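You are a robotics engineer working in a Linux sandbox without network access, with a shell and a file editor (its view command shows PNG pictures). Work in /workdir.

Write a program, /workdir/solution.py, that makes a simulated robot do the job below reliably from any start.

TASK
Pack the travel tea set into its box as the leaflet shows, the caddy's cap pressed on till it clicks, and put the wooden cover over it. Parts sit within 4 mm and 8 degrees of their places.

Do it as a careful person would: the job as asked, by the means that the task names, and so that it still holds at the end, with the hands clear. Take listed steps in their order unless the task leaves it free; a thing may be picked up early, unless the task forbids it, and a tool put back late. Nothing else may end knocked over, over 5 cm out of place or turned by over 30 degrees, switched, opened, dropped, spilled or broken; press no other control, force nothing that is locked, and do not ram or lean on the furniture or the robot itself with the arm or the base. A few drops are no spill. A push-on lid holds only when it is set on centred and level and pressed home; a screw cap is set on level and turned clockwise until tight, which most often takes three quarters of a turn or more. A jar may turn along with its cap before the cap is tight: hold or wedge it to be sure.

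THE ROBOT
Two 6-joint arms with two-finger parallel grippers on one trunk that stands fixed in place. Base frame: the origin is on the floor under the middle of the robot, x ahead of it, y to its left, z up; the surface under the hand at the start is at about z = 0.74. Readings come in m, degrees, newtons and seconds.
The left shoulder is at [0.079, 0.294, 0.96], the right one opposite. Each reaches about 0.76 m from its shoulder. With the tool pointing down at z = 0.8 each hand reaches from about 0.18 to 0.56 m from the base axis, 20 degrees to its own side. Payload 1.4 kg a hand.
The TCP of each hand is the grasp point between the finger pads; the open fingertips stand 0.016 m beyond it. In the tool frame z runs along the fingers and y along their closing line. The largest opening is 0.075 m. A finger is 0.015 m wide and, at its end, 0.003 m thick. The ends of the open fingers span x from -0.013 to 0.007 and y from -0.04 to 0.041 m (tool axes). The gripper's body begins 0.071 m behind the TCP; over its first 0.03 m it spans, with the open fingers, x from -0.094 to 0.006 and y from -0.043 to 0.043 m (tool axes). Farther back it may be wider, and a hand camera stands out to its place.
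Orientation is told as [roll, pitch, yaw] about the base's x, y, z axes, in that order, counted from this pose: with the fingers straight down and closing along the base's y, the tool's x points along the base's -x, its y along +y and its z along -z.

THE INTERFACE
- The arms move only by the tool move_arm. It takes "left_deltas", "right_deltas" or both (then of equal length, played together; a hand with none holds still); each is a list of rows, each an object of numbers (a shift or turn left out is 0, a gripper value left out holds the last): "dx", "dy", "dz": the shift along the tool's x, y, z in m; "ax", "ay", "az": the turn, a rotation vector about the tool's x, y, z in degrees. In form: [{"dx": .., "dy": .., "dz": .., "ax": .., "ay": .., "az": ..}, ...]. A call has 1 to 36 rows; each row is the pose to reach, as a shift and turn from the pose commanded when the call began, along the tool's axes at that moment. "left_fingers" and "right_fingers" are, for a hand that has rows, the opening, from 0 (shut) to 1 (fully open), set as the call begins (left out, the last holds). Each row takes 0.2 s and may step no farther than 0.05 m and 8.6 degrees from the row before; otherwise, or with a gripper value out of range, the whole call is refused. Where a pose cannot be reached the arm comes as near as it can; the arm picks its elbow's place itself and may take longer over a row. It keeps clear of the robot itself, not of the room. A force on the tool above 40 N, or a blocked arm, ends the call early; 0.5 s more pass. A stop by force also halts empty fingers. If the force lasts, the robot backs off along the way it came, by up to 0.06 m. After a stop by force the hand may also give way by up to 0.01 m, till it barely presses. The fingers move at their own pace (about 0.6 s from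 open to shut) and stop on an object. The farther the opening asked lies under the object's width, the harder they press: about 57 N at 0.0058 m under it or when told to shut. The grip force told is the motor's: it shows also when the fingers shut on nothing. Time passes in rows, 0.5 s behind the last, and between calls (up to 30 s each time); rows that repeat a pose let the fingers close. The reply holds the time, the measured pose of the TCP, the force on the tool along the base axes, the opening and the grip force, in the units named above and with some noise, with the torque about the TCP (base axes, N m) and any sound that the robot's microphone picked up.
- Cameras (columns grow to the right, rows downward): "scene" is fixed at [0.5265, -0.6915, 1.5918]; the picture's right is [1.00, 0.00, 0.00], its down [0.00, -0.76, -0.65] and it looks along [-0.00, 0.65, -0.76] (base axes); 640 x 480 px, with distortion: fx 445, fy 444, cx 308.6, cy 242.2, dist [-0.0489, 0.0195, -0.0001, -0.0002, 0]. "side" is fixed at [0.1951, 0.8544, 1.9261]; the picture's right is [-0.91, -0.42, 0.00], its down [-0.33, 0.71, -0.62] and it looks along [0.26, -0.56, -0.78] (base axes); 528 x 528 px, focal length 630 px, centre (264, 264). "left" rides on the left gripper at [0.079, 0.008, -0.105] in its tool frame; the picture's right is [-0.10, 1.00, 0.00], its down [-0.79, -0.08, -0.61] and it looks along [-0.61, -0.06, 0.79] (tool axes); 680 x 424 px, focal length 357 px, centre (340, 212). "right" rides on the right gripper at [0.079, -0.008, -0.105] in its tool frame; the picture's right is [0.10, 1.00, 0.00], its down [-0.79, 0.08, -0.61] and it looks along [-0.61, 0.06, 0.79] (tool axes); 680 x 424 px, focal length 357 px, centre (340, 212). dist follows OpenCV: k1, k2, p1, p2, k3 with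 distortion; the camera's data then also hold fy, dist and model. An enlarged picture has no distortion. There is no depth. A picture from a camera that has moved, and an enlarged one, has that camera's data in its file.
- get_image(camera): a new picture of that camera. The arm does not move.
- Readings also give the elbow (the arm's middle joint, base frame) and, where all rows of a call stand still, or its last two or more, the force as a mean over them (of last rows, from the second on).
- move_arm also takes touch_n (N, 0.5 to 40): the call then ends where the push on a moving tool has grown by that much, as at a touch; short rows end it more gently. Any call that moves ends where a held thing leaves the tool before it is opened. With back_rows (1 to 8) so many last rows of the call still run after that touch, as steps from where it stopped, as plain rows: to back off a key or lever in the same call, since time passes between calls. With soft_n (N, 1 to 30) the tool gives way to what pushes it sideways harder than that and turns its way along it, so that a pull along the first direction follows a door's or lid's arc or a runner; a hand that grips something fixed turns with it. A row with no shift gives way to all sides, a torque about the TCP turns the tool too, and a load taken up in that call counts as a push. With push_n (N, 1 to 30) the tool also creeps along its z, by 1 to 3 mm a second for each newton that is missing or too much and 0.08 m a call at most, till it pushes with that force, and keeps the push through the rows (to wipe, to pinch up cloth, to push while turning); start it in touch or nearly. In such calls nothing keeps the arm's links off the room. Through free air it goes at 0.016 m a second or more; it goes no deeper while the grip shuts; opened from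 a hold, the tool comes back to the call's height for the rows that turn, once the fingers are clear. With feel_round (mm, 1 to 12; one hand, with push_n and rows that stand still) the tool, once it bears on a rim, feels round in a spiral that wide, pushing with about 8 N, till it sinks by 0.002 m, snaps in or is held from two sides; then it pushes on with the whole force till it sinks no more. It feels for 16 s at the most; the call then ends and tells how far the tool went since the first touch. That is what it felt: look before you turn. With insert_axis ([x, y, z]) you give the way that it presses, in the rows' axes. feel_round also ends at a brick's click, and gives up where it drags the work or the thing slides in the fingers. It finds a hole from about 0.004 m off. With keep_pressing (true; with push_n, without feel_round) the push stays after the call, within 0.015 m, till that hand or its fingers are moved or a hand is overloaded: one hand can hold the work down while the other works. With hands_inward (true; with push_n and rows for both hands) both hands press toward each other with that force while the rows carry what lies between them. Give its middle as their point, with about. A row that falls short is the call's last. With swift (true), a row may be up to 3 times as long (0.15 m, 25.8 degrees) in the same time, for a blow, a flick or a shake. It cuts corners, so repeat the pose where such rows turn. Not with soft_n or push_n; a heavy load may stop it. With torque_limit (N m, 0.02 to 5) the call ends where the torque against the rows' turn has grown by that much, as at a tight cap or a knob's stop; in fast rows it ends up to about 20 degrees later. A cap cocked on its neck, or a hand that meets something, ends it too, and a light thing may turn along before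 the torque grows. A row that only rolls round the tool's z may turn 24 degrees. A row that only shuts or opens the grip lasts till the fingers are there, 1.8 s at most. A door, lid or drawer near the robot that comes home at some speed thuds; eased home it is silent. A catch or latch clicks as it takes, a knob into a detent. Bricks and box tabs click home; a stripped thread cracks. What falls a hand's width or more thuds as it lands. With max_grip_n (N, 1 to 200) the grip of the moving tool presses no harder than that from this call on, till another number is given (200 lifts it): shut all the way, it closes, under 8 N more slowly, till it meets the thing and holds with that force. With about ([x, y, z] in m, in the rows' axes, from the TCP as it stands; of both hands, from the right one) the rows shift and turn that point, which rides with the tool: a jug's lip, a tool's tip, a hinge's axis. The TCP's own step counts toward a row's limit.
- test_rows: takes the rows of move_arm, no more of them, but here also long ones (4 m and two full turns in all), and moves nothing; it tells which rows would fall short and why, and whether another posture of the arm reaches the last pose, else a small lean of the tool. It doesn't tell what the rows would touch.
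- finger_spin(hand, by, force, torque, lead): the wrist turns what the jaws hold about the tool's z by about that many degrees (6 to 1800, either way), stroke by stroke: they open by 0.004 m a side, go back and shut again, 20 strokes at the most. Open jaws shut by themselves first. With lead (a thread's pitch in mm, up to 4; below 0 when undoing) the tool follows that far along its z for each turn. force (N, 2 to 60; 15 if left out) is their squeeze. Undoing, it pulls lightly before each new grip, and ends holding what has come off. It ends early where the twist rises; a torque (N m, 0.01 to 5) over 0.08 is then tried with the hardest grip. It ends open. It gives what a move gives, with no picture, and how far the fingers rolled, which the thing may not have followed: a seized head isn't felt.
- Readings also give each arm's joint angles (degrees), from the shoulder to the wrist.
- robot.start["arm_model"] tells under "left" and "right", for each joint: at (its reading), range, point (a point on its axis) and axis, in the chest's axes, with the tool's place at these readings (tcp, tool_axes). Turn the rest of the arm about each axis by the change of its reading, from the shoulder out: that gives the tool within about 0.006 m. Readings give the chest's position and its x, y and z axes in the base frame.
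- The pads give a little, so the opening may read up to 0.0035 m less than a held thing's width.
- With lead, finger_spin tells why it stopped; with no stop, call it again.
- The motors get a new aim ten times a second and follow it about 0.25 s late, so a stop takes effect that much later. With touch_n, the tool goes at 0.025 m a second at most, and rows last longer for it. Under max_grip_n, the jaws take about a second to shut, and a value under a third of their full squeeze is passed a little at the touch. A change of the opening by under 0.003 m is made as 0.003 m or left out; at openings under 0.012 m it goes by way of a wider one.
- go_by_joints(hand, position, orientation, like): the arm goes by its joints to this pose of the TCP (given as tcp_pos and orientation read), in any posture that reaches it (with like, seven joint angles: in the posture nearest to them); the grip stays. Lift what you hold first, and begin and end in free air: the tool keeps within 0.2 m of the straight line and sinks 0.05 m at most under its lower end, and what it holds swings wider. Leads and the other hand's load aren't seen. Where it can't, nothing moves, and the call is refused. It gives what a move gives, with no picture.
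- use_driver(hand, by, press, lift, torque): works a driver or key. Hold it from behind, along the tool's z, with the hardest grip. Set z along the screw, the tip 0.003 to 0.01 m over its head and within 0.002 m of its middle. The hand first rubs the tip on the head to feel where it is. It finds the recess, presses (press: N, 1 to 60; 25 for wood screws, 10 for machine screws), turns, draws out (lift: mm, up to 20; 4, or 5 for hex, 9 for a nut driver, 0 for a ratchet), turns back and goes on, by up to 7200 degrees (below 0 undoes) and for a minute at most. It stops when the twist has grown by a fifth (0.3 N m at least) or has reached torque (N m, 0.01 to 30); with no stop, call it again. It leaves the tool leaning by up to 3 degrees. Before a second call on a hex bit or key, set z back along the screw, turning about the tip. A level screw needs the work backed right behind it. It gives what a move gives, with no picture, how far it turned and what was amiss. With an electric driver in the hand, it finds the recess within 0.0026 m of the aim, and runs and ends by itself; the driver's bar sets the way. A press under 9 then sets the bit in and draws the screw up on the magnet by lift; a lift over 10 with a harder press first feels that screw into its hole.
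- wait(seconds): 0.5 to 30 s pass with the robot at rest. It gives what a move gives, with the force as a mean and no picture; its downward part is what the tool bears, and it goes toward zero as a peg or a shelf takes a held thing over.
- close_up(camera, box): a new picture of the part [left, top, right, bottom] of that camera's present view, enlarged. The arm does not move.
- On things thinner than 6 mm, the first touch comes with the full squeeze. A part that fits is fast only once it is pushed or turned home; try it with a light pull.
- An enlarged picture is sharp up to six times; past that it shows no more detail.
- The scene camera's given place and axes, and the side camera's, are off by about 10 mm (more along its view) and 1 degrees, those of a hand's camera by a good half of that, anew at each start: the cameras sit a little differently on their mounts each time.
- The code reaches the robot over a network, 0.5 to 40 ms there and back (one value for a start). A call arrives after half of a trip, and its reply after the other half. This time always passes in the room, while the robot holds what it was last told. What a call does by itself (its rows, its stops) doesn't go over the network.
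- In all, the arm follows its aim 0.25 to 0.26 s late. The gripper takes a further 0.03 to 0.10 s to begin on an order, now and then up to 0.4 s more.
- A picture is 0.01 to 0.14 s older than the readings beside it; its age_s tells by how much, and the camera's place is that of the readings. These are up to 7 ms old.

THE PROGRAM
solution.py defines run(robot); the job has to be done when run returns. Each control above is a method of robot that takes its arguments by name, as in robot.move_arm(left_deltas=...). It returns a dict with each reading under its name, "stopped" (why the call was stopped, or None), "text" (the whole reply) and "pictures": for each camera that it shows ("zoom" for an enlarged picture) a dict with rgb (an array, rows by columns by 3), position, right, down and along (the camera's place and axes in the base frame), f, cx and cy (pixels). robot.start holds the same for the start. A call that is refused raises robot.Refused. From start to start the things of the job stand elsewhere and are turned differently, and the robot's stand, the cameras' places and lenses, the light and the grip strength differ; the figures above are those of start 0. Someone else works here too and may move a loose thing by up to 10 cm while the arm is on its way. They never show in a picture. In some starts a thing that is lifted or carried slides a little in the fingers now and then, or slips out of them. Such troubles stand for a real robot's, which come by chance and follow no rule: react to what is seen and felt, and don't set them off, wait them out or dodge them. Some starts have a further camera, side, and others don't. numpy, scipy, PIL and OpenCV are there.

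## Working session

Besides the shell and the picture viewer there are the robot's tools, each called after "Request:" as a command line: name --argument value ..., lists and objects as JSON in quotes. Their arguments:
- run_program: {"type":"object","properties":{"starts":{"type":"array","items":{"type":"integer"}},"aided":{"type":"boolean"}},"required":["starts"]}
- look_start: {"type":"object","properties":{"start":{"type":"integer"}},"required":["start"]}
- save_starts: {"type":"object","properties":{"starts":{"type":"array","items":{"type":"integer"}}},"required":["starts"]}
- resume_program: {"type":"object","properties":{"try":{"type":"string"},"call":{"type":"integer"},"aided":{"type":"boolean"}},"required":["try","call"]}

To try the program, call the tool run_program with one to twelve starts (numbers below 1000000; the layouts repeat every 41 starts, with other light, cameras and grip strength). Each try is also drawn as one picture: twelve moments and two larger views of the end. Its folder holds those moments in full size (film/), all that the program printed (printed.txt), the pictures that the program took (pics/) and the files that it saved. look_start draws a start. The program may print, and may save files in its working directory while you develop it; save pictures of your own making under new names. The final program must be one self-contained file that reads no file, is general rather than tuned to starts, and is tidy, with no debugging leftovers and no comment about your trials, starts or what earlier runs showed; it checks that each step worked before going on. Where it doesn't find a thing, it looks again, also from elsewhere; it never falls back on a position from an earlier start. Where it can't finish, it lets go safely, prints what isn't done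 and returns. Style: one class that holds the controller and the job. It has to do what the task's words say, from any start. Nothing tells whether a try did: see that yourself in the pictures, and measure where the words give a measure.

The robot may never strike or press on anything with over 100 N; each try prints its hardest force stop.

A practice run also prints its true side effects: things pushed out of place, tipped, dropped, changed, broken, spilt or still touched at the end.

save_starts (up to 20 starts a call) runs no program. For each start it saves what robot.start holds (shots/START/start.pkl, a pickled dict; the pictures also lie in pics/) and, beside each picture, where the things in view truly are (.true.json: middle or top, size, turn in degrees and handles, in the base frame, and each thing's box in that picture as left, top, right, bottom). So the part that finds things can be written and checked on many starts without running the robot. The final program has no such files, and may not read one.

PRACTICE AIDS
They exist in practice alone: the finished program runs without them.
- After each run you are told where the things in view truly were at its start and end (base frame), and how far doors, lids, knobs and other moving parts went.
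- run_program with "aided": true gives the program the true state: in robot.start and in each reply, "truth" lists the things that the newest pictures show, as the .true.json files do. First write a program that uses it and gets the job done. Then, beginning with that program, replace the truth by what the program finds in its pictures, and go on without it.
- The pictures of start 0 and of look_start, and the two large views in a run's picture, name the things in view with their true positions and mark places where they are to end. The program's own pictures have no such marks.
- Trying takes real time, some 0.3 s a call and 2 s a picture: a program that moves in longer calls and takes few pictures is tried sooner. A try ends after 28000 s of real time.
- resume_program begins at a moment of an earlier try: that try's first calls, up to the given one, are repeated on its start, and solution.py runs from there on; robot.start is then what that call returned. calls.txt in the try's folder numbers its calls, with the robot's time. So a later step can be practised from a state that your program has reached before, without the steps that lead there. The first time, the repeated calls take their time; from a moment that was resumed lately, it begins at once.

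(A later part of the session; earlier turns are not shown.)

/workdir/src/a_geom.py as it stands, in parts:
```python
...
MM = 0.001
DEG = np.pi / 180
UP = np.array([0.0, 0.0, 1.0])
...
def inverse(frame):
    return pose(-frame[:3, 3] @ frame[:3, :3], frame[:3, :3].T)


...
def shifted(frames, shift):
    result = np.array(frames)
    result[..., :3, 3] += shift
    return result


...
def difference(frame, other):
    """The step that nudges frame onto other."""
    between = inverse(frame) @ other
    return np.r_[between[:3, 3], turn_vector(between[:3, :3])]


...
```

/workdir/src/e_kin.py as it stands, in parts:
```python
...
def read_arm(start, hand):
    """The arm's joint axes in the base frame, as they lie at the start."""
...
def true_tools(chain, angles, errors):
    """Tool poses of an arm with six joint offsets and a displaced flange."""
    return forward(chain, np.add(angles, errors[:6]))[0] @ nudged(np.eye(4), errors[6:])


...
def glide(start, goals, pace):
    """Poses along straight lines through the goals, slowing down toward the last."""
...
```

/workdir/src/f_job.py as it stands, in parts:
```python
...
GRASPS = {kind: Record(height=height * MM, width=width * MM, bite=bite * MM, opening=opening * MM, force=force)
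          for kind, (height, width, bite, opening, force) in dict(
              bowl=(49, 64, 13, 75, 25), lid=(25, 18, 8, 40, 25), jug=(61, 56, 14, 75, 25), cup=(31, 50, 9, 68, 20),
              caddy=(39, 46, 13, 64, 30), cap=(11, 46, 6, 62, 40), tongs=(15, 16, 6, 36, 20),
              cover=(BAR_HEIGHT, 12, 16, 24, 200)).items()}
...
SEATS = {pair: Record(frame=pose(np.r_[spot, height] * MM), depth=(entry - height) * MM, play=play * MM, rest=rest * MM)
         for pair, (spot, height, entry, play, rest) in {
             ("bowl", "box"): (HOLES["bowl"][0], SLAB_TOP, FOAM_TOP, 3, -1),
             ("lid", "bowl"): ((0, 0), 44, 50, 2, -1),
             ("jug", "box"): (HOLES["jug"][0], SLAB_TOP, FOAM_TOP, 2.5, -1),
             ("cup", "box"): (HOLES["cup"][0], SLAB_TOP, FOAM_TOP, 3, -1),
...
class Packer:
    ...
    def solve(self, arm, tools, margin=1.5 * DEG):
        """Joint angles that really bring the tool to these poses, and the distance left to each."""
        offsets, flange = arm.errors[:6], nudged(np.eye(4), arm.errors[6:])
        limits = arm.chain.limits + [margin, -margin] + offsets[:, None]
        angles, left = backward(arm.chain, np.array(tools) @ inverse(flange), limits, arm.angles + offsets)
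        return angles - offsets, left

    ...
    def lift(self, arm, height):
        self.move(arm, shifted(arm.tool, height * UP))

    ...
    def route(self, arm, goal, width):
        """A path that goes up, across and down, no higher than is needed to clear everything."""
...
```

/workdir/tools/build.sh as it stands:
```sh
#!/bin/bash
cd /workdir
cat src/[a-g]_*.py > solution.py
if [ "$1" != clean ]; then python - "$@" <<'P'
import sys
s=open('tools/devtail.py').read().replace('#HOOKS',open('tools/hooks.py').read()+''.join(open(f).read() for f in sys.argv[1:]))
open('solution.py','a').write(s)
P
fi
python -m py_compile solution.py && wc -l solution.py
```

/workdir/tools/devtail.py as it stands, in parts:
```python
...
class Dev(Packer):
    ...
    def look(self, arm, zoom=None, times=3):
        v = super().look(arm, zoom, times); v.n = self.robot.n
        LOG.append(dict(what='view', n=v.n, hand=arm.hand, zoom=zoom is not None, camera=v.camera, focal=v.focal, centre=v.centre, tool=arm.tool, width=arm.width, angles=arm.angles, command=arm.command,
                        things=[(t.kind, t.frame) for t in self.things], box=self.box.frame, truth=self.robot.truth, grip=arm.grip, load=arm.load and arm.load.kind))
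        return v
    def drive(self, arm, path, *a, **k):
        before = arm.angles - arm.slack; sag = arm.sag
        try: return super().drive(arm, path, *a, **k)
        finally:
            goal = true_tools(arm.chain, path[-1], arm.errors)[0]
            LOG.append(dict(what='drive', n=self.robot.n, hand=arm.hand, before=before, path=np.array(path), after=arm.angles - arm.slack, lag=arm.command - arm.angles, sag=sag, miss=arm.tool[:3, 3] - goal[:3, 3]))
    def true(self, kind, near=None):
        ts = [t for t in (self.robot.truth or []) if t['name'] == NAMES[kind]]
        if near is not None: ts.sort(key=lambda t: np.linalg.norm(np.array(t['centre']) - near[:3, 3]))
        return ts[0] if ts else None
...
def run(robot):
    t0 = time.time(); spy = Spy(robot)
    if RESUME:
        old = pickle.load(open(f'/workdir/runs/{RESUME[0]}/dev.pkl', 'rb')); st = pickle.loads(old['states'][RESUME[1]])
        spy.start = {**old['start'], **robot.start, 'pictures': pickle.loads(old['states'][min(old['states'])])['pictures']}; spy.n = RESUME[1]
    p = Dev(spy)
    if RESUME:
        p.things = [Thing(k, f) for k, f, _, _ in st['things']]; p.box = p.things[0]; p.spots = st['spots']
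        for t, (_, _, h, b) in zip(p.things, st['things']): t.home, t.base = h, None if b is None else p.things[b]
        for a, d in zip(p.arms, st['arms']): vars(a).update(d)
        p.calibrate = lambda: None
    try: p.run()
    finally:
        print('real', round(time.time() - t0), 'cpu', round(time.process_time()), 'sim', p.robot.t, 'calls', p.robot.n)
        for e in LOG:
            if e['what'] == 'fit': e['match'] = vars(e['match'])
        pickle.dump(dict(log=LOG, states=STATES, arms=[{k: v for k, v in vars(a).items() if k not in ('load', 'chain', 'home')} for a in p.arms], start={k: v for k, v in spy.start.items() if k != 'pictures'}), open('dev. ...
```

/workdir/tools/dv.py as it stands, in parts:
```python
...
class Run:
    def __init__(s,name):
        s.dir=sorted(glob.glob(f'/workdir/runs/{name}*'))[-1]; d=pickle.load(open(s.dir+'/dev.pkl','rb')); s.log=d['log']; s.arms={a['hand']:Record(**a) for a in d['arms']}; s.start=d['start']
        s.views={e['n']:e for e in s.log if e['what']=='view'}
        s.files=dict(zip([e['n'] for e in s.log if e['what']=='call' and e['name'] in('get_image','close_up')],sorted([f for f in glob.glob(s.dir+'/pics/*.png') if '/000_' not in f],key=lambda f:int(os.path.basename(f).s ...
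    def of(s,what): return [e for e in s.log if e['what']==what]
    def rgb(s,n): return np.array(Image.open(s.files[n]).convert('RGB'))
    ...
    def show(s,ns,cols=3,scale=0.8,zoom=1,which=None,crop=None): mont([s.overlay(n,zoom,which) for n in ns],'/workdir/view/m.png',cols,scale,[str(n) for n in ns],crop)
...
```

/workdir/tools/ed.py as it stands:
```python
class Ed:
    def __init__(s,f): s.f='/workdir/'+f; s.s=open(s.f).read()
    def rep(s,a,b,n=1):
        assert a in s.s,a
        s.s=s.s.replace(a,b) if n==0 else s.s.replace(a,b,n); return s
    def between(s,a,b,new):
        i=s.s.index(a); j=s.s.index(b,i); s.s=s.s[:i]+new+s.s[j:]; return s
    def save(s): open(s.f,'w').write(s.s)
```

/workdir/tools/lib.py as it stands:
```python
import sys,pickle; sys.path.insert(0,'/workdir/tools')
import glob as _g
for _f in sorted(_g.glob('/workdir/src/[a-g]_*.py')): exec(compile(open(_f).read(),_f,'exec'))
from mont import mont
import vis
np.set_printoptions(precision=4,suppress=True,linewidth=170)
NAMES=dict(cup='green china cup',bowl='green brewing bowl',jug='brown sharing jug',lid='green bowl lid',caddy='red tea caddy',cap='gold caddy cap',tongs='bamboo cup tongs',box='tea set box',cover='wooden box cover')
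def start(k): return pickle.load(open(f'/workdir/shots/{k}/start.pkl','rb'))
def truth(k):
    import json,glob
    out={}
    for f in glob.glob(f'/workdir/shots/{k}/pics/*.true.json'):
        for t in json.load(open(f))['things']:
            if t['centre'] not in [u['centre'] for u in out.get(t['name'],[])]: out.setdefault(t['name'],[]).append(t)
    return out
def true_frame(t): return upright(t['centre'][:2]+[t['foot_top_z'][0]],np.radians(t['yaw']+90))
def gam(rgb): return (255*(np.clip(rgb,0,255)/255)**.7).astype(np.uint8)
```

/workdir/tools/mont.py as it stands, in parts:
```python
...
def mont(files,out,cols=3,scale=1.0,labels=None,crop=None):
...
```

View /workdir/view/m.png

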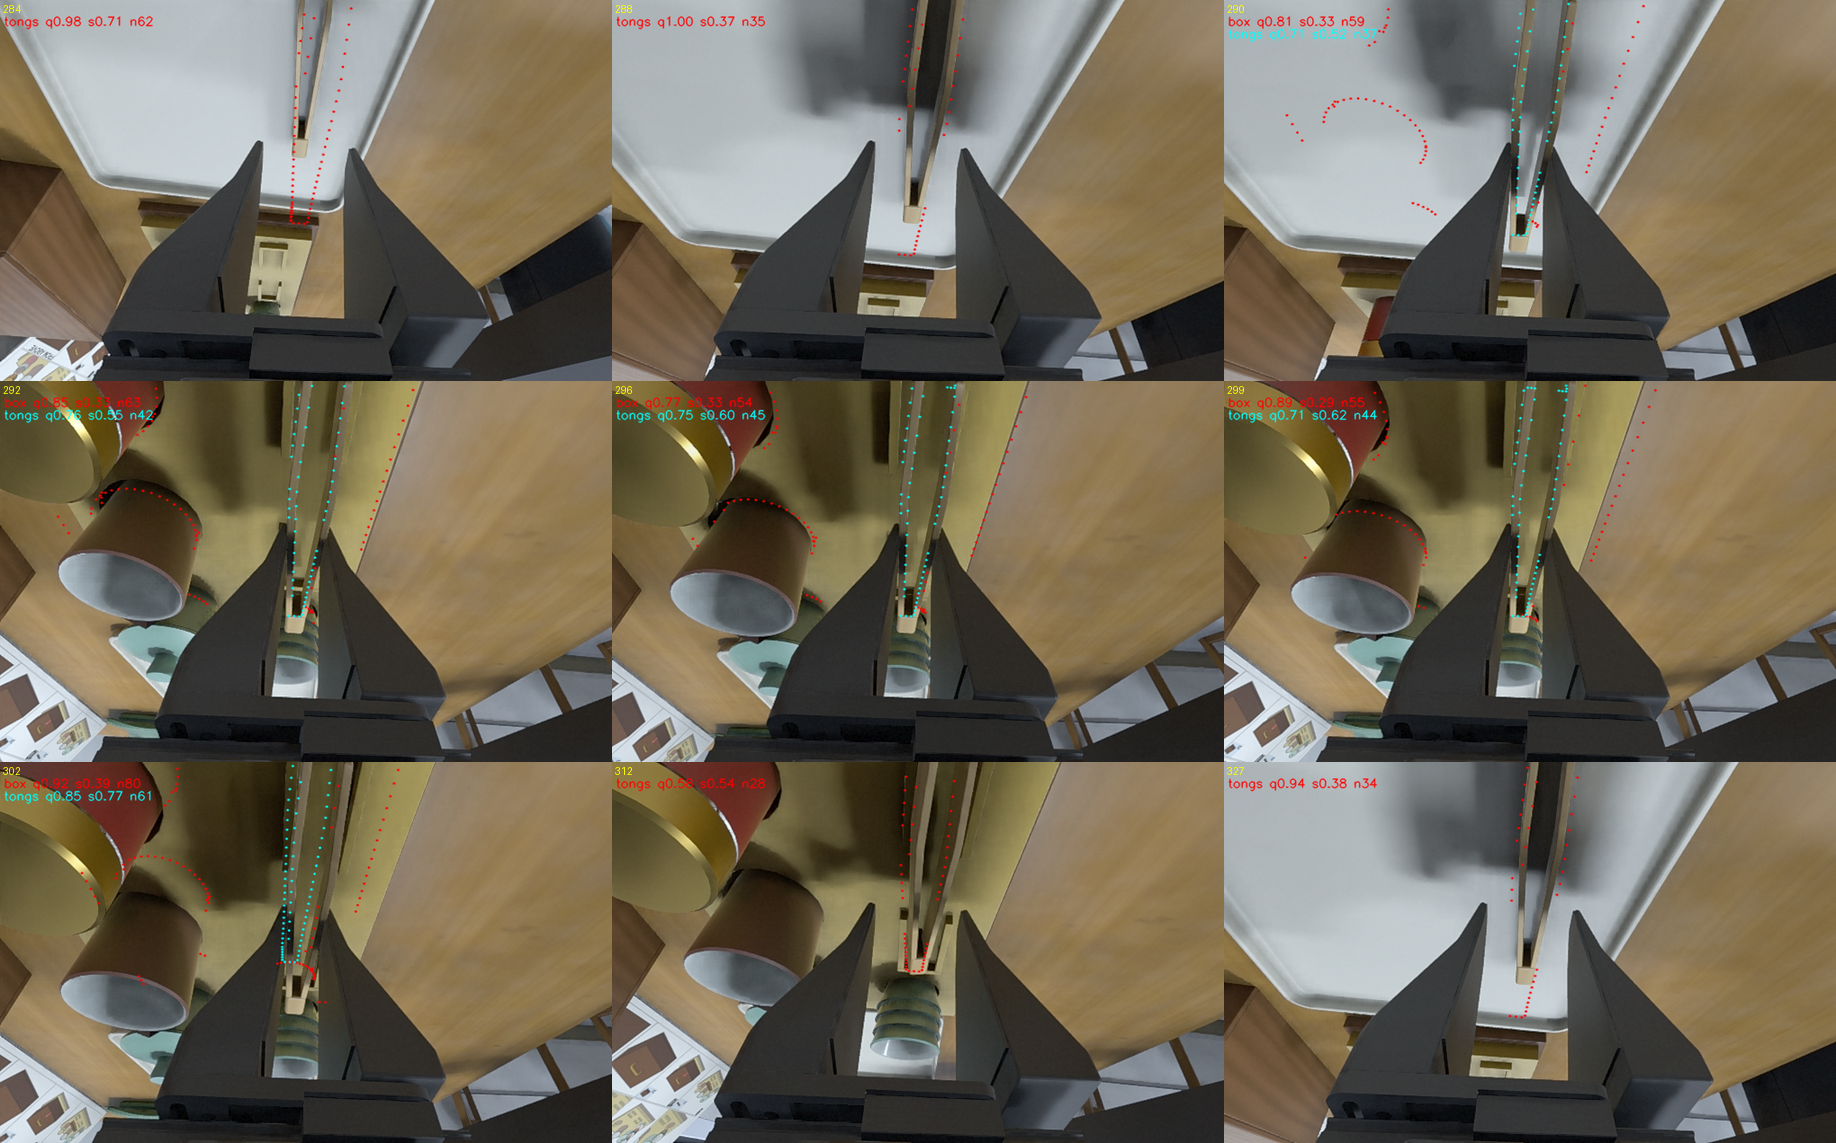

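```bash
cd /workdir; PYTHONPATH=tools python - <<'P'
from ed import Ed
e=Ed('tools/dv.py')
e.rep('''        s.files=dict(zip([e['n'] for e in s.log if e['what']=='call' and e['name'] in('get_image','close_up')],sorted([f for f in glob.glob(s.dir+'/pics/*.png') if '/000_' not in f],key=lambda f:int(os.path.basename(f).split('_')[0]))))''',
'''        s.files=dict(zip([e['n'] for e in s.log if e['what']=='call' and e['name'] in('get_image','close_up')][::-1],sorted([f for f in glob.glob(s.dir+'/pics/*.png') if '/000_' not in f],key=lambda f:int(os.path.basename(f).split('_')[0]))[::-1]))''').save()
e=Ed('tools/devtail.py')
e.rep("pickle.loads(old['states'][min(old['states'])])['pictures']}","pickle.loads(old['states'][min(old['states'])])['pictures']}").save()
P
sed -n '317,321p' runs/013_start0/calls.txt | cut -c1-120; wc -l runs/013_start0/calls.txt
cat > /tmp/res.py <<'P'
RESUME = ('013_start0', 319)
def _p(self, arm, base, eye):
    spot = SEATS['tongs', 'box'].frame
    path = self.route(arm, shifted(base.frame @ spot, 0.029 * UP) @ inverse(arm.grip), arm.width)
    for a, b in ((0, 6), (6, 7), (7, 8), (8, 9)):
        self.drive(arm, path[a:b], touching=True); self.look(arm)
        t = self.true('tongs'); print(arm.tool[:3, 3] / MM, true_tools(arm.chain, path[b - 1], arm.errors)[0, :3, 3] / MM, t['centre'], t['tilt'], t['foot_top_z'], self.true('box')['centre'], self.reply['right_force'])
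    raise SystemExit
Dev.place = _p
P
tools/build.sh /tmp/res.py; cd tools; python - <<'P'
from dv import *
R=Run('013_start0'); R.show([284,288,290,292,296,299,302,312,327],3,0.9)
P
```

```text
317 545.0 s move_arm
318 549.1 s move_arm
319 549.1 s get_image
320 556.1 s move_arm
321 556.1 s get_image
345 runs/013_start0/calls.txt
1480 solution.py
```

View /workdir/view/m.png

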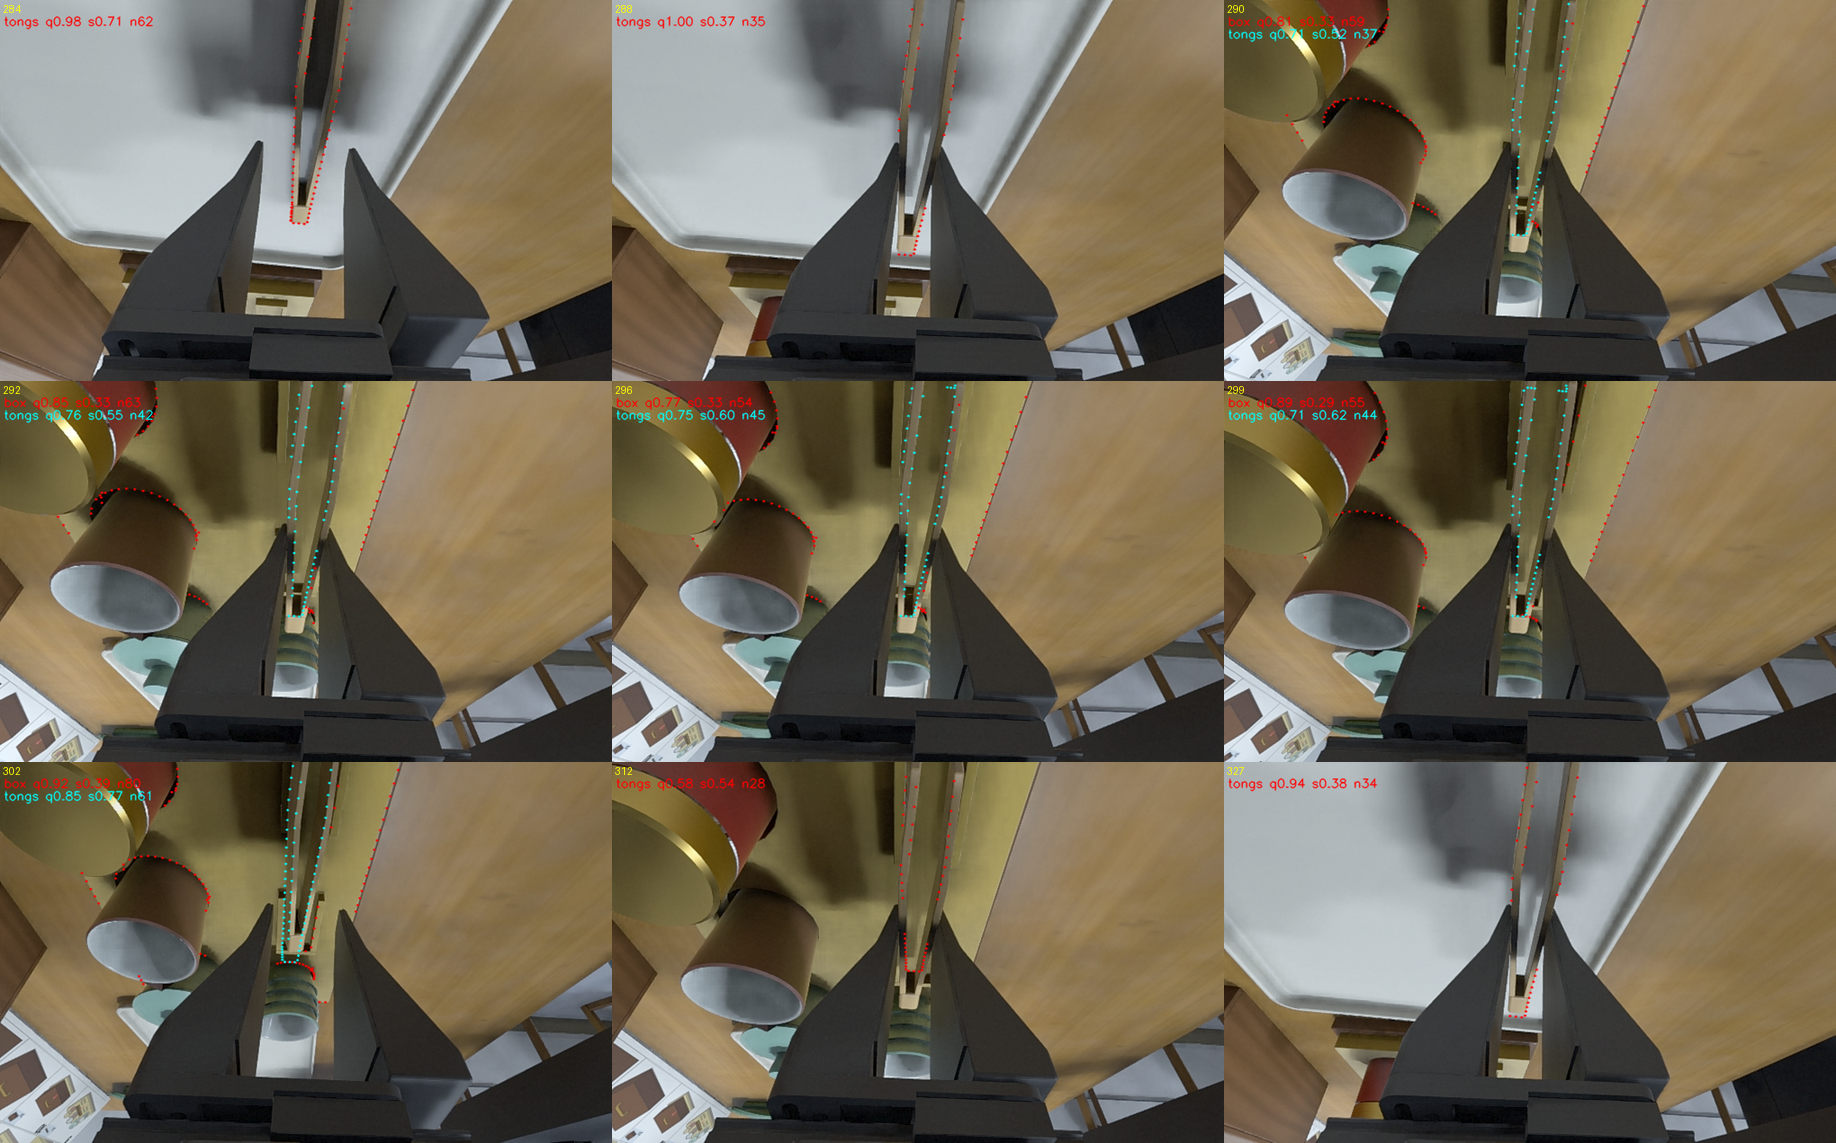

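Request:
resume_program --try "013_start0" --call 319 --aided true

```text
start 0: the program crashed; ended at 662 s after 39 calls; force stops 0; side effects: none; picture: runs/014_start0/film.png
truly, at the start (base frame, m): tea set box middle [0.509, -0.011, 0.756], turned -88.0 degrees; green brewing bowl middle [0.556, -0.405, 0.769], turned 0.0 degrees; green bowl lid middle [0.552, 0.3, 0.758], turned 7.0 degrees; brown sharing jug middle [0.537, 0.391, 0.775], turned -83.0 degrees; green china cup middle [0.559, 0.209, 0.76], turned 7.0 degrees; green china cup middle [0.448, 0.379, 0.76], turned 7.0 degrees; green china cup middle [0.457, 0.289, 0.76], turned 7.0 degrees; green china cup middle [0.469, 0.2, 0.76], turned 7.0 degrees; red tea caddy middle [0.55, -0.223, 0.774], turned 0.0 degrees; bamboo cup tongs middle [0.465, -0.315, 0.752], turned -86.0 degrees; wooden box cover middle [0.757, -0.048, 0.801], turned -93.0 degrees; gold caddy cap middle [0.552, -0.31, 0.752], turned 0.0 degrees; cream tea tray middle [0.516, 0.296, 0.747], turned -83.0 degrees; cream tea tray middle [0.52, -0.315, 0.747], turned -90.0 degrees; striped towel middle [0.534, -0.581, 0.755], its own corners [[0.664, -0.546, 0.741], [0.413, -0.479, 0.741], [0.416, -0.686, 0.741], [0.668, -0.673, 0.744]], 34% lying open
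truly, at the end (base frame, m): tea set box middle [0.52, 0.089, 0.756], turned -95.0 degrees; green brewing bowl middle [0.565, 0.164, 0.777], turned 44.0 degrees; green bowl lid middle [0.566, 0.163, 0.81], turned -22.0 degrees; brown sharing jug middle [0.558, 0.085, 0.783], turned -95.0 degrees; green china cup middle [0.483, 0.173, 0.778], turned -19.0 degrees; green china cup middle [0.483, 0.173, 0.798], turned -44.0 degrees; green china cup middle [0.483, 0.173, 0.788], turned -24.0 degrees; green china cup middle [0.483, 0.173, 0.768], turned -4.0 degrees; red tea caddy middle [0.553, 0.002, 0.782], turned -1.0 degrees; bamboo cup tongs middle [0.461, -0.089, 0.762], turned -88.0 degrees; wooden box cover middle [0.757, -0.048, 0.801], turned -93.0 degrees; gold caddy cap middle [0.553, 0.002, 0.811], turned 10.0 degrees; cream tea tray middle [0.523, 0.367, 0.747], turned -93.0 degrees; striped towel middle [0.534, -0.581, 0.755], its own corners [[0.664, -0.546, 0.741], [0.413, -0.479, 0.741], [0.416, -0.686, 0.741], [0.668, -0.673, 0.744]], 34% lying open; cream tea tray middle [0.52, -0.315, 0.747], turned -90.0 degrees; green t-shirt middle [0.576, 0.634, 0.741], its own corners (two of the hem, then the upper outer ends) [[0.736, 0.685, 0.753], [0.733, 0.589, 0.748], [0.629, 0.539, 0.75], [0.634, 0.717, 0.717]], the middle of its top edge [0.758, 0.638, 0.742], 24% lying open
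[319] step tongs
Trying again, as the tongs isn't where it was.
[323] step tongs
Trying again, as no tongs is to be seen.
[332] step tongs
Trying again, as no tongs is to be seen.
[341] step tongs
Trying again, as no tongs is to be seen.
[351] step tongs
real 182 cpu 44 sim 661.7 calls 358
Traceback (most recent call last):
  File "solution.py", line 1475, in run
    try: p.run()
         ~~~~~^^
  File "solution.py", line 1370, in run
    self.work()
    ~~~~~~~~~^^
  File "solution.py", line 1364, in work
    self.persist(self.advance, 5, self.recover)
    ~~~~~~~~~~~~^^^^^^^^^^^^^^^^^^^^^^^^^^^^^^^
  File "solution.py", line 1356, in persist
    return step()
  File "solution.py", line 1405, in advance
    super().advance()
    ~~~~~~~~~~~~~~~^^
  File "solution.py", line 1331, in advance
    self.take_stock()
    ~~~~~~~~~~~~~~~^^
  File "solution.py", line 1288, in take_stock
    raise Trouble(f"no {self.missing()[0]} is to be seen")
<run_path>.Trouble: no tongs is to be seen
```

```bash
cd /workdir; sed -i "s/('013_start0', 319)/('013_start0', 280)/" /tmp/res.py; tools/build.sh /tmp/res.py
```

```text
1480 solution.py
```

Request:
resume_program --try "013_start0" --call 280 --aided true

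```text
start 0: the program ran to its end; ended at 493 s after 16 calls; force stops 0; side effects: set tongs is still touched; picture: runs/015_start0/film.png
truly, at the start (base frame, m): tea set box middle [0.509, -0.011, 0.756], turned -88.0 degrees; green brewing bowl middle [0.556, -0.405, 0.769], turned 0.0 degrees; green bowl lid middle [0.552, 0.3, 0.758], turned 7.0 degrees; brown sharing jug middle [0.537, 0.391, 0.775], turned -83.0 degrees; green china cup middle [0.559, 0.209, 0.76], turned 7.0 degrees; green china cup middle [0.448, 0.379, 0.76], turned 7.0 degrees; green china cup middle [0.457, 0.289, 0.76], turned 7.0 degrees; green china cup middle [0.469, 0.2, 0.76], turned 7.0 degrees; red tea caddy middle [0.55, -0.223, 0.774], turned 0.0 degrees; bamboo cup tongs middle [0.465, -0.315, 0.752], turned -86.0 degrees; wooden box cover middle [0.757, -0.048, 0.801], turned -93.0 degrees; gold caddy cap middle [0.552, -0.31, 0.752], turned 0.0 degrees; cream tea tray middle [0.516, 0.296, 0.747], turned -83.0 degrees; cream tea tray middle [0.52, -0.315, 0.747], turned -90.0 degrees; striped towel middle [0.534, -0.581, 0.755], its own corners [[0.664, -0.546, 0.741], [0.413, -0.479, 0.741], [0.416, -0.686, 0.741], [0.668, -0.673, 0.744]], 34% lying open
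truly, at the end (base frame, m): tea set box middle [0.509, -0.011, 0.756], turned -88.0 degrees; green brewing bowl middle [0.543, 0.07, 0.777], turned 52.0 degrees; green bowl lid middle [0.545, 0.069, 0.81], turned -15.0 degrees; brown sharing jug middle [0.547, -0.01, 0.783], turned -87.0 degrees; green china cup middle [0.463, 0.068, 0.778], turned -13.0 degrees; green china cup middle [0.464, 0.069, 0.798], turned -38.0 degrees; green china cup middle [0.463, 0.069, 0.788], turned -18.0 degrees; green china cup middle [0.463, 0.069, 0.768], turned 2.0 degrees; red tea caddy middle [0.553, -0.092, 0.782], turned 7.0 degrees; bamboo cup tongs middle [0.465, -0.214, 0.797], turned -86.0 degrees; wooden box cover middle [0.757, -0.048, 0.801], turned -93.0 degrees; gold caddy cap middle [0.553, -0.092, 0.811], turned 19.0 degrees; cream tea tray middle [0.52, -0.315, 0.747], turned -90.0 degrees; cream tea tray middle [0.516, 0.296, 0.747], turned -83.0 degrees; striped towel middle [0.534, -0.581, 0.755], its own corners [[0.664, -0.546, 0.741], [0.413, -0.479, 0.741], [0.416, -0.686, 0.741], [0.668, -0.673, 0.744]], 34% lying open; green t-shirt middle [0.573, 0.618, 0.746], its own corners (two of the hem, then the upper outer ends) [[0.731, 0.667, 0.749], [0.73, 0.574, 0.75], [0.628, 0.52, 0.75], [0.628, 0.717, 0.737]], the middle of its top edge [0.756, 0.621, 0.742], 27% lying open
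[280] step tongs
[288] picked tongs right tilt 14 w 14.4 calls 8 [ 0.   0.1  2.7  1.1  0.8 -0. ]
[ 469.88 -289.44  807.63] [ 468.28 -288.95  807.29] [0.465, -0.294, 0.795] 0 [0.787, 0.803] [0.509, -0.011, 0.756] [3.4, -0.4, -1.2]
[ 468.03 -265.96  808.11] [ 467.83 -266.95  808.  ] [0.463, -0.271, 0.795] 0 [0.787, 0.804] [0.509, -0.011, 0.756] [1.6, -0.1, -0.8]
[ 466.94 -237.83  807.87] [ 467.26 -238.97  808.89] [0.463, -0.242, 0.796] 0 [0.787, 0.804] [0.509, -0.011, 0.756] [-3.5, -0.6, 1.0]
[ 467.92 -209.24  809.64] [ 466.69 -210.99  809.79] [0.465, -0.214, 0.797] 1 [0.789, 0.806] [0.509, -0.011, 0.756] [-6.1, -1.7, 0.1]
real 34 cpu 2 sim 492.9 calls 296
```

```bash
cd /workdir/tools; python - <<'P'
from dv import *
R=Run('013_start0'); a=R.arms['right']; ch=read_arm(Run('012_start0').start,'right')
for n in (289,328,329,345):
    d=[d for d in R.of('drive') if d['n']==n][0]
    print(n,'before',(true_tools(ch,d['before'],a.errors)[0,:3,3]/MM).round(0),'sag',(d['sag']/DEG).round(2),'lag',(d['lag']/DEG).round(2))
    print((true_tools(ch,d['path'],a.errors)[:9,1:3,3]/MM).round(0).tolist()); 
    if n in(289,328): print((d['path'][[0,3,6,9,-1]]/DEG).round(1))
for n in (328,329,345):
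    o=[e for e in R.of('call') if e['n']==n][0]['out']; print(n,o['t'],o['right_orientation'],o['right_joint angles'],o['right_ft_torque'],o['right_grip_force'])
for name in ('012_start0','012_start2','011_start0'):
  R=Run(name); prev=None
  for n,e in R.views.items():
    if e['load'] and prev is not None and prev['load']:
        nxt=[R.views[k] for k in R.views if k>n][:1]
        if nxt and nxt[0]['load']: print(e['load'],(difference(e['grip'],nxt[0]['grip'])/U).round(1)[:5].tolist(),end='; ') if np.abs(difference(e['grip'],nxt[0]['grip'])/U).max()>1 else None
    prev=e
P
sed -n '287,290p;326,330p;343,345p' ../runs/013_start0/calls.txt
```

```text
289 before [ 469. -311.  784.] sag [-0.01 -0.15 -0.04  0.07 -0.05  0.02] lag [ 0.36  0.61 -0.49  0.32  0.56  0.44]
[[-311.0, 796.0], [-307.0, 796.0], [-300.0, 796.0], [-289.0, 797.0], [-267.0, 799.0], [-239.0, 801.0], [-211.0, 803.0], [-183.0, 805.0], [-155.0, 807.0]]
[[ -2.8  40.2  91.7  51.1  76.3 -96.6]
 [  0.4  39.7  92.3  50.2  76.3 -93.2]
 [ 11.3  39.7  90.8  48.5  76.7 -81.5]
 [ 22.2  43.2  83.1  49.7  77.8 -69.9]
 [ 31.9  51.1  67.4  55.2  79.4 -59.6]]
328 before [ 468. -312.  783.] sag [-0.06 -0.26  0.14 -0.15 -0.06 -0.01] lag [0. 0. 0. 0. 0. 0.]
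[[-312.0, 795.0], [-308.0, 795.0], [-301.0, 796.0], [-290.0, 797.0], [-267.0, 799.0], [-239.0, 801.0], [-211.0, 803.0], [-183.0, 805.0], [-155.0, 807.0]]
[[ -2.9  40.1  92.1  51.1  76.3 -97.6]
 [  0.3  39.4  92.8  50.   76.3 -94.1]
 [ 11.4  39.2  91.6  47.8  76.9 -82.2]
 [ 22.5  42.6  84.3  48.6  78.3 -70.4]
 [ 32.3  50.3  69.   53.7  80.3 -60. ]]
329 before [459. -72. 816.] sag [-0.06 -0.26  0.14 -0.15 -0.06 -0.01] lag [0. 0. 0. 0. 0. 0.]
[[-72.0, 817.0], [-72.0, 820.0], [-72.0, 824.0], [-72.0, 832.0], [-72.0, 840.0], [-72.0, 844.0], [-72.0, 846.0]]
345 before [ 473. -301.  780.] sag [-0.62  0.19  0.3   0.17  1.21 -0.06] lag [0. 0. 0. 0. 0. 0.]
[[-301.0, 792.0], [-300.0, 792.0], [-293.0, 793.0], [-286.0, 793.0], [-270.0, 794.0], [-242.0, 796.0], [-214.0, 798.0], [-186.0, 799.0], [-159.0, 801.0]]
328 569.1 [0.8, -6.6, 91.0] [30.9, 49.8, 0.0, 69.7, 57.8, 83.9, -60.0] [0.0, 0.07, 0.03] 17.1
329 571.3 [-0.7, -10.7, 92.4] [31.8, 48.1, 0.0, 67.0, 59.0, 81.0, -60.0] [-0.1, -0.01, -0.02] 16.9
345 605.3 [0.5, -25.7, 91.6] [10.8, 40.8, 0.0, 90.1, 45.1, 64.5, -80.0] [-0.06, 0.01, 0.0] 0.1
jug [-0.3, 0.5, 0.0, -1.1, -0.8]; 287 487.8 s move_arm
288 487.8 s get_image
289 491.8 s move_arm
290 491.8 s get_image
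326 565.1 s move_arm
327 565.1 s get_image
328 569.1 s move_arm
329 571.3 s move_arm
330 573.4 s move_arm
343 603.0 s move_arm
344 603.0 s get_image
345 605.3 s move_arm
```

```bash
cd /workdir; cat > /tmp/res.py <<'P'
RESUME = ('013_start0', 280)
def _p(self, arm, base, eye):
    self.lift(arm, 0.012); a = arm.tool; b = shifted(a, (0, 0.06, 0.0)); c = shifted(a, (0, -0.05, 0))
    def tell():
        self.look(arm); t = self.true('tongs'); print((np.array(t['centre']) - self.reply['right_tcp_pos']) / MM, t['tilt'], t['foot_top_z'], arm.width)
    tell()
    for k in range(8):
        path = self.solve(arm, glide(arm.tool, [shifted(c if k % 2 else b, 0.004 * UP)], 0.028))[0]
        self.drive(arm, path, touching=True); tell()
    raise SystemExit
Dev.place = _p
P
tools/build.sh /tmp/res.py
```

```text
1482 solution.py
```

Request:
resume_program --try "013_start0" --call 280 --aided true

```text
start 0: the program ran to its end; ended at 510 s after 26 calls; force stops 0; side effects: set tongs is still touched; picture: runs/016_start0/film.png
truly, at the start (base frame, m): tea set box middle [0.509, -0.011, 0.756], turned -88.0 degrees; green brewing bowl middle [0.556, -0.405, 0.769], turned 0.0 degrees; green bowl lid middle [0.552, 0.3, 0.758], turned 7.0 degrees; brown sharing jug middle [0.537, 0.391, 0.775], turned -83.0 degrees; green china cup middle [0.559, 0.209, 0.76], turned 7.0 degrees; green china cup middle [0.448, 0.379, 0.76], turned 7.0 degrees; green china cup middle [0.457, 0.289, 0.76], turned 7.0 degrees; green china cup middle [0.469, 0.2, 0.76], turned 7.0 degrees; red tea caddy middle [0.55, -0.223, 0.774], turned 0.0 degrees; bamboo cup tongs middle [0.465, -0.315, 0.752], turned -86.0 degrees; wooden box cover middle [0.757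, -0.048, 0.801], turned -93.0 degrees; gold caddy cap middle [0.552, -0.31, 0.752], turned 0.0 degrees; cream tea tray middle [0.516, 0.296, 0.747], turned -83.0 degrees; cream tea tray middle [0.52, -0.315, 0.747], turned -90.0 degrees; striped towel middle [0.534, -0.581, 0.755], its own corners [[0.664, -0.546, 0.741], [0.413, -0.479, 0.741], [0.416, -0.686, 0.741], [0.668, -0.673, 0.744]], 34% lying open
truly, at the end (base frame, m): tea set box middle [0.509, -0.011, 0.756], turned -88.0 degrees; green brewing bowl middle [0.543, 0.07, 0.777], turned 52.0 degrees; green bowl lid middle [0.545, 0.069, 0.81], turned -15.0 degrees; brown sharing jug middle [0.547, -0.01, 0.783], turned -87.0 degrees; green china cup middle [0.463, 0.068, 0.778], turned -13.0 degrees; green china cup middle [0.464, 0.069, 0.798], turned -38.0 degrees; green china cup middle [0.463, 0.069, 0.788], turned -18.0 degrees; green china cup middle [0.463, 0.069, 0.768], turned 2.0 degrees; red tea caddy middle [0.553, -0.092, 0.782], turned 7.0 degrees; bamboo cup tongs middle [0.463, -0.368, 0.777], turned -86.0 degrees; wooden box cover middle [0.757, -0.048, 0.801], turned -93.0 degrees; gold caddy cap middle [0.553, -0.092, 0.811], turned 19.0 degrees; cream tea tray middle [0.52, -0.315, 0.747], turned -90.0 degrees; striped towel middle [0.534, -0.581, 0.755], its own corners [[0.664, -0.546, 0.741], [0.413, -0.479, 0.741], [0.416, -0.686, 0.741], [0.668, -0.673, 0.744]], 34% lying open; cream tea tray middle [0.516, 0.296, 0.747], turned -83.0 degrees; green t-shirt middle [0.573, 0.618, 0.746], its own corners (two of the hem, then the upper outer ends) [[0.731, 0.667, 0.749], [0.73, 0.574, 0.75], [0.628, 0.52, 0.75], [0.628, 0.717, 0.737]], the middle of its top edge [0.756, 0.621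, 0.742], 27% lying open
[280] step tongs
[288] picked tongs right tilt 14 w 14.4 calls 8 [0.  1.5 1.8 1.3 0.1 0.5]
[ -0.2   7.6 -13.9] 0 [0.774, 0.79] 0.0144
[ -0.2   2.6 -22. ] 19 [0.748, 0.808] 0.0144
[  1.    4.7 -23.3] 22 [0.744, 0.811] 0.0144
[  0.5   2.6 -22.6] 20 [0.746, 0.809] 0.0144
[  1.2   4.1 -22.4] 20 [0.747, 0.809] 0.0144
[ -0.3   2.3 -22.1] 20 [0.746, 0.808] 0.0144
[  1.1   4.4 -22.5] 20 [0.747, 0.809] 0.0144
[  0.1   2.7 -22.3] 20 [0.746, 0.808] 0.0144
[  1.    4.4 -22.5] 19 [0.747, 0.808] 0.0144
real 64 cpu 2 sim 509.8 calls 306
```

```bash
cd /workdir; cat >> /tmp/res.py <<'P'
GRASPS['tongs'].bite = 11 * MM; GRASPS['tongs'].force = 200
P
tools/build.sh /tmp/res.py; cd tools; python - <<'P'
from dv import *
R=Run('016_start0'); mont([gam(R.rgb(n)) for n in (290,292)],'/workdir/view/m.png',2,1,['290','292'],None)
P
```

```text
1483 solution.py
```

View /workdir/view/m.png

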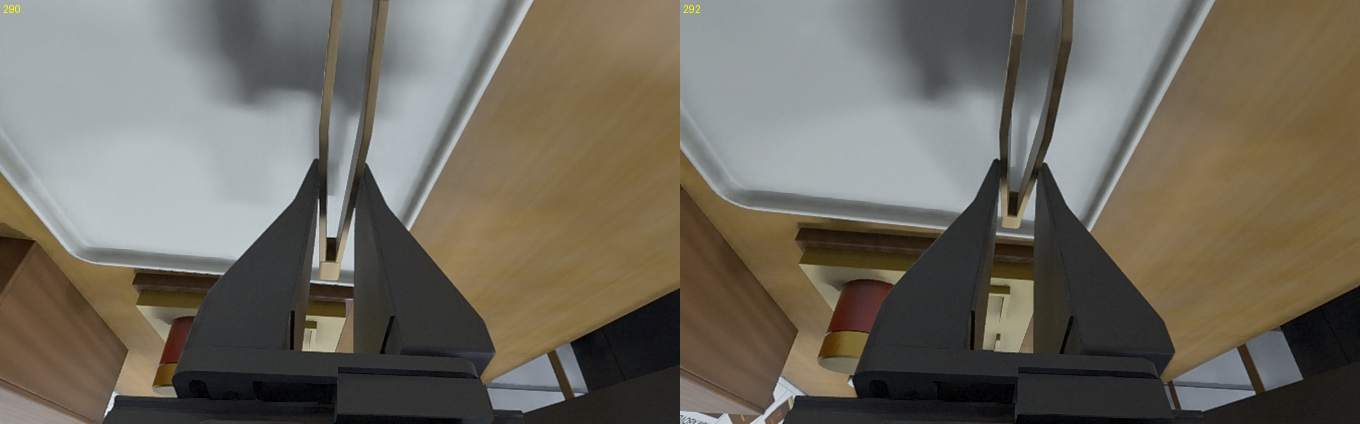

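Request:
resume_program --try "013_start0" --call 280 --aided true

```text
start 0: the program ran to its end; ended at 509 s after 26 calls; force stops 0; side effects: set tongs is still touched; picture: runs/017_start0/film.png
truly, at the start (base frame, m): tea set box middle [0.509, -0.011, 0.756], turned -88.0 degrees; green brewing bowl middle [0.556, -0.405, 0.769], turned 0.0 degrees; green bowl lid middle [0.552, 0.3, 0.758], turned 7.0 degrees; brown sharing jug middle [0.537, 0.391, 0.775], turned -83.0 degrees; green china cup middle [0.559, 0.209, 0.76], turned 7.0 degrees; green china cup middle [0.448, 0.379, 0.76], turned 7.0 degrees; green china cup middle [0.457, 0.289, 0.76], turned 7.0 degrees; green china cup middle [0.469, 0.2, 0.76], turned 7.0 degrees; red tea caddy middle [0.55, -0.223, 0.774], turned 0.0 degrees; bamboo cup tongs middle [0.465, -0.315, 0.752], turned -86.0 degrees; wooden box cover middle [0.757, -0.048, 0.801], turned -93.0 degrees; gold caddy cap middle [0.552, -0.31, 0.752], turned 0.0 degrees; cream tea tray middle [0.516, 0.296, 0.747], turned -83.0 degrees; cream tea tray middle [0.52, -0.315, 0.747], turned -90.0 degrees; striped towel middle [0.534, -0.581, 0.755], its own corners [[0.664, -0.546, 0.741], [0.413, -0.479, 0.741], [0.416, -0.686, 0.741], [0.668, -0.673, 0.744]], 34% lying open
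truly, at the end (base frame, m): tea set box middle [0.509, -0.011, 0.756], turned -88.0 degrees; green brewing bowl middle [0.543, 0.07, 0.777], turned 52.0 degrees; green bowl lid middle [0.545, 0.069, 0.81], turned -15.0 degrees; brown sharing jug middle [0.547, -0.01, 0.783], turned -87.0 degrees; green china cup middle [0.463, 0.068, 0.778], turned -13.0 degrees; green china cup middle [0.464, 0.069, 0.798], turned -38.0 degrees; green china cup middle [0.463, 0.069, 0.788], turned -18.0 degrees; green china cup middle [0.463, 0.069, 0.768], turned 2.0 degrees; red tea caddy middle [0.553, -0.092, 0.782], turned 7.0 degrees; bamboo cup tongs middle [0.464, -0.364, 0.786], turned -86.0 degrees; wooden box cover middle [0.757, -0.048, 0.801], turned -93.0 degrees; gold caddy cap middle [0.553, -0.092, 0.811], turned 19.0 degrees; cream tea tray middle [0.52, -0.315, 0.747], turned -90.0 degrees; striped towel middle [0.534, -0.581, 0.755], its own corners [[0.664, -0.546, 0.741], [0.413, -0.479, 0.741], [0.416, -0.686, 0.741], [0.668, -0.673, 0.744]], 34% lying open; cream tea tray middle [0.516, 0.296, 0.747], turned -83.0 degrees; green t-shirt middle [0.573, 0.618, 0.746], its own corners (two of the hem, then the upper outer ends) [[0.731, 0.667, 0.749], [0.73, 0.574, 0.75], [0.628, 0.52, 0.75], [0.628, 0.717, 0.737]], the middle of its top edge [0.756, 0.621, 0.742], 27% lying open
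[280] step tongs
[288] picked tongs right tilt 14 w 14.4 calls 8 [ 0.1  0.4 -0.3  0.5 -0.3  0.1]
[ -0.1   7.9 -11.1] 1 [0.774, 0.79] 0.0144
[  0.    6.9 -10.2] 1 [0.778, 0.794] 0.014
[  0.4   8.8 -10.5] 1 [0.779, 0.796] 0.014
[  0.    6.9 -10.1] 0 [0.777, 0.794] 0.014
[  1.    8.9 -10.3] 1 [0.778, 0.795] 0.014
[ -0.2   7.  -10.2] 0 [0.777, 0.793] 0.014
[  0.8   8.3 -10.3] 1 [0.778, 0.795] 0.014
[ -0.5   6.3 -10.9] 0 [0.777, 0.794] 0.014
[  0.9   8.8 -11. ] 0 [0.778, 0.795] 0.014
real 65 cpu 2 sim 508.9 calls 306
```

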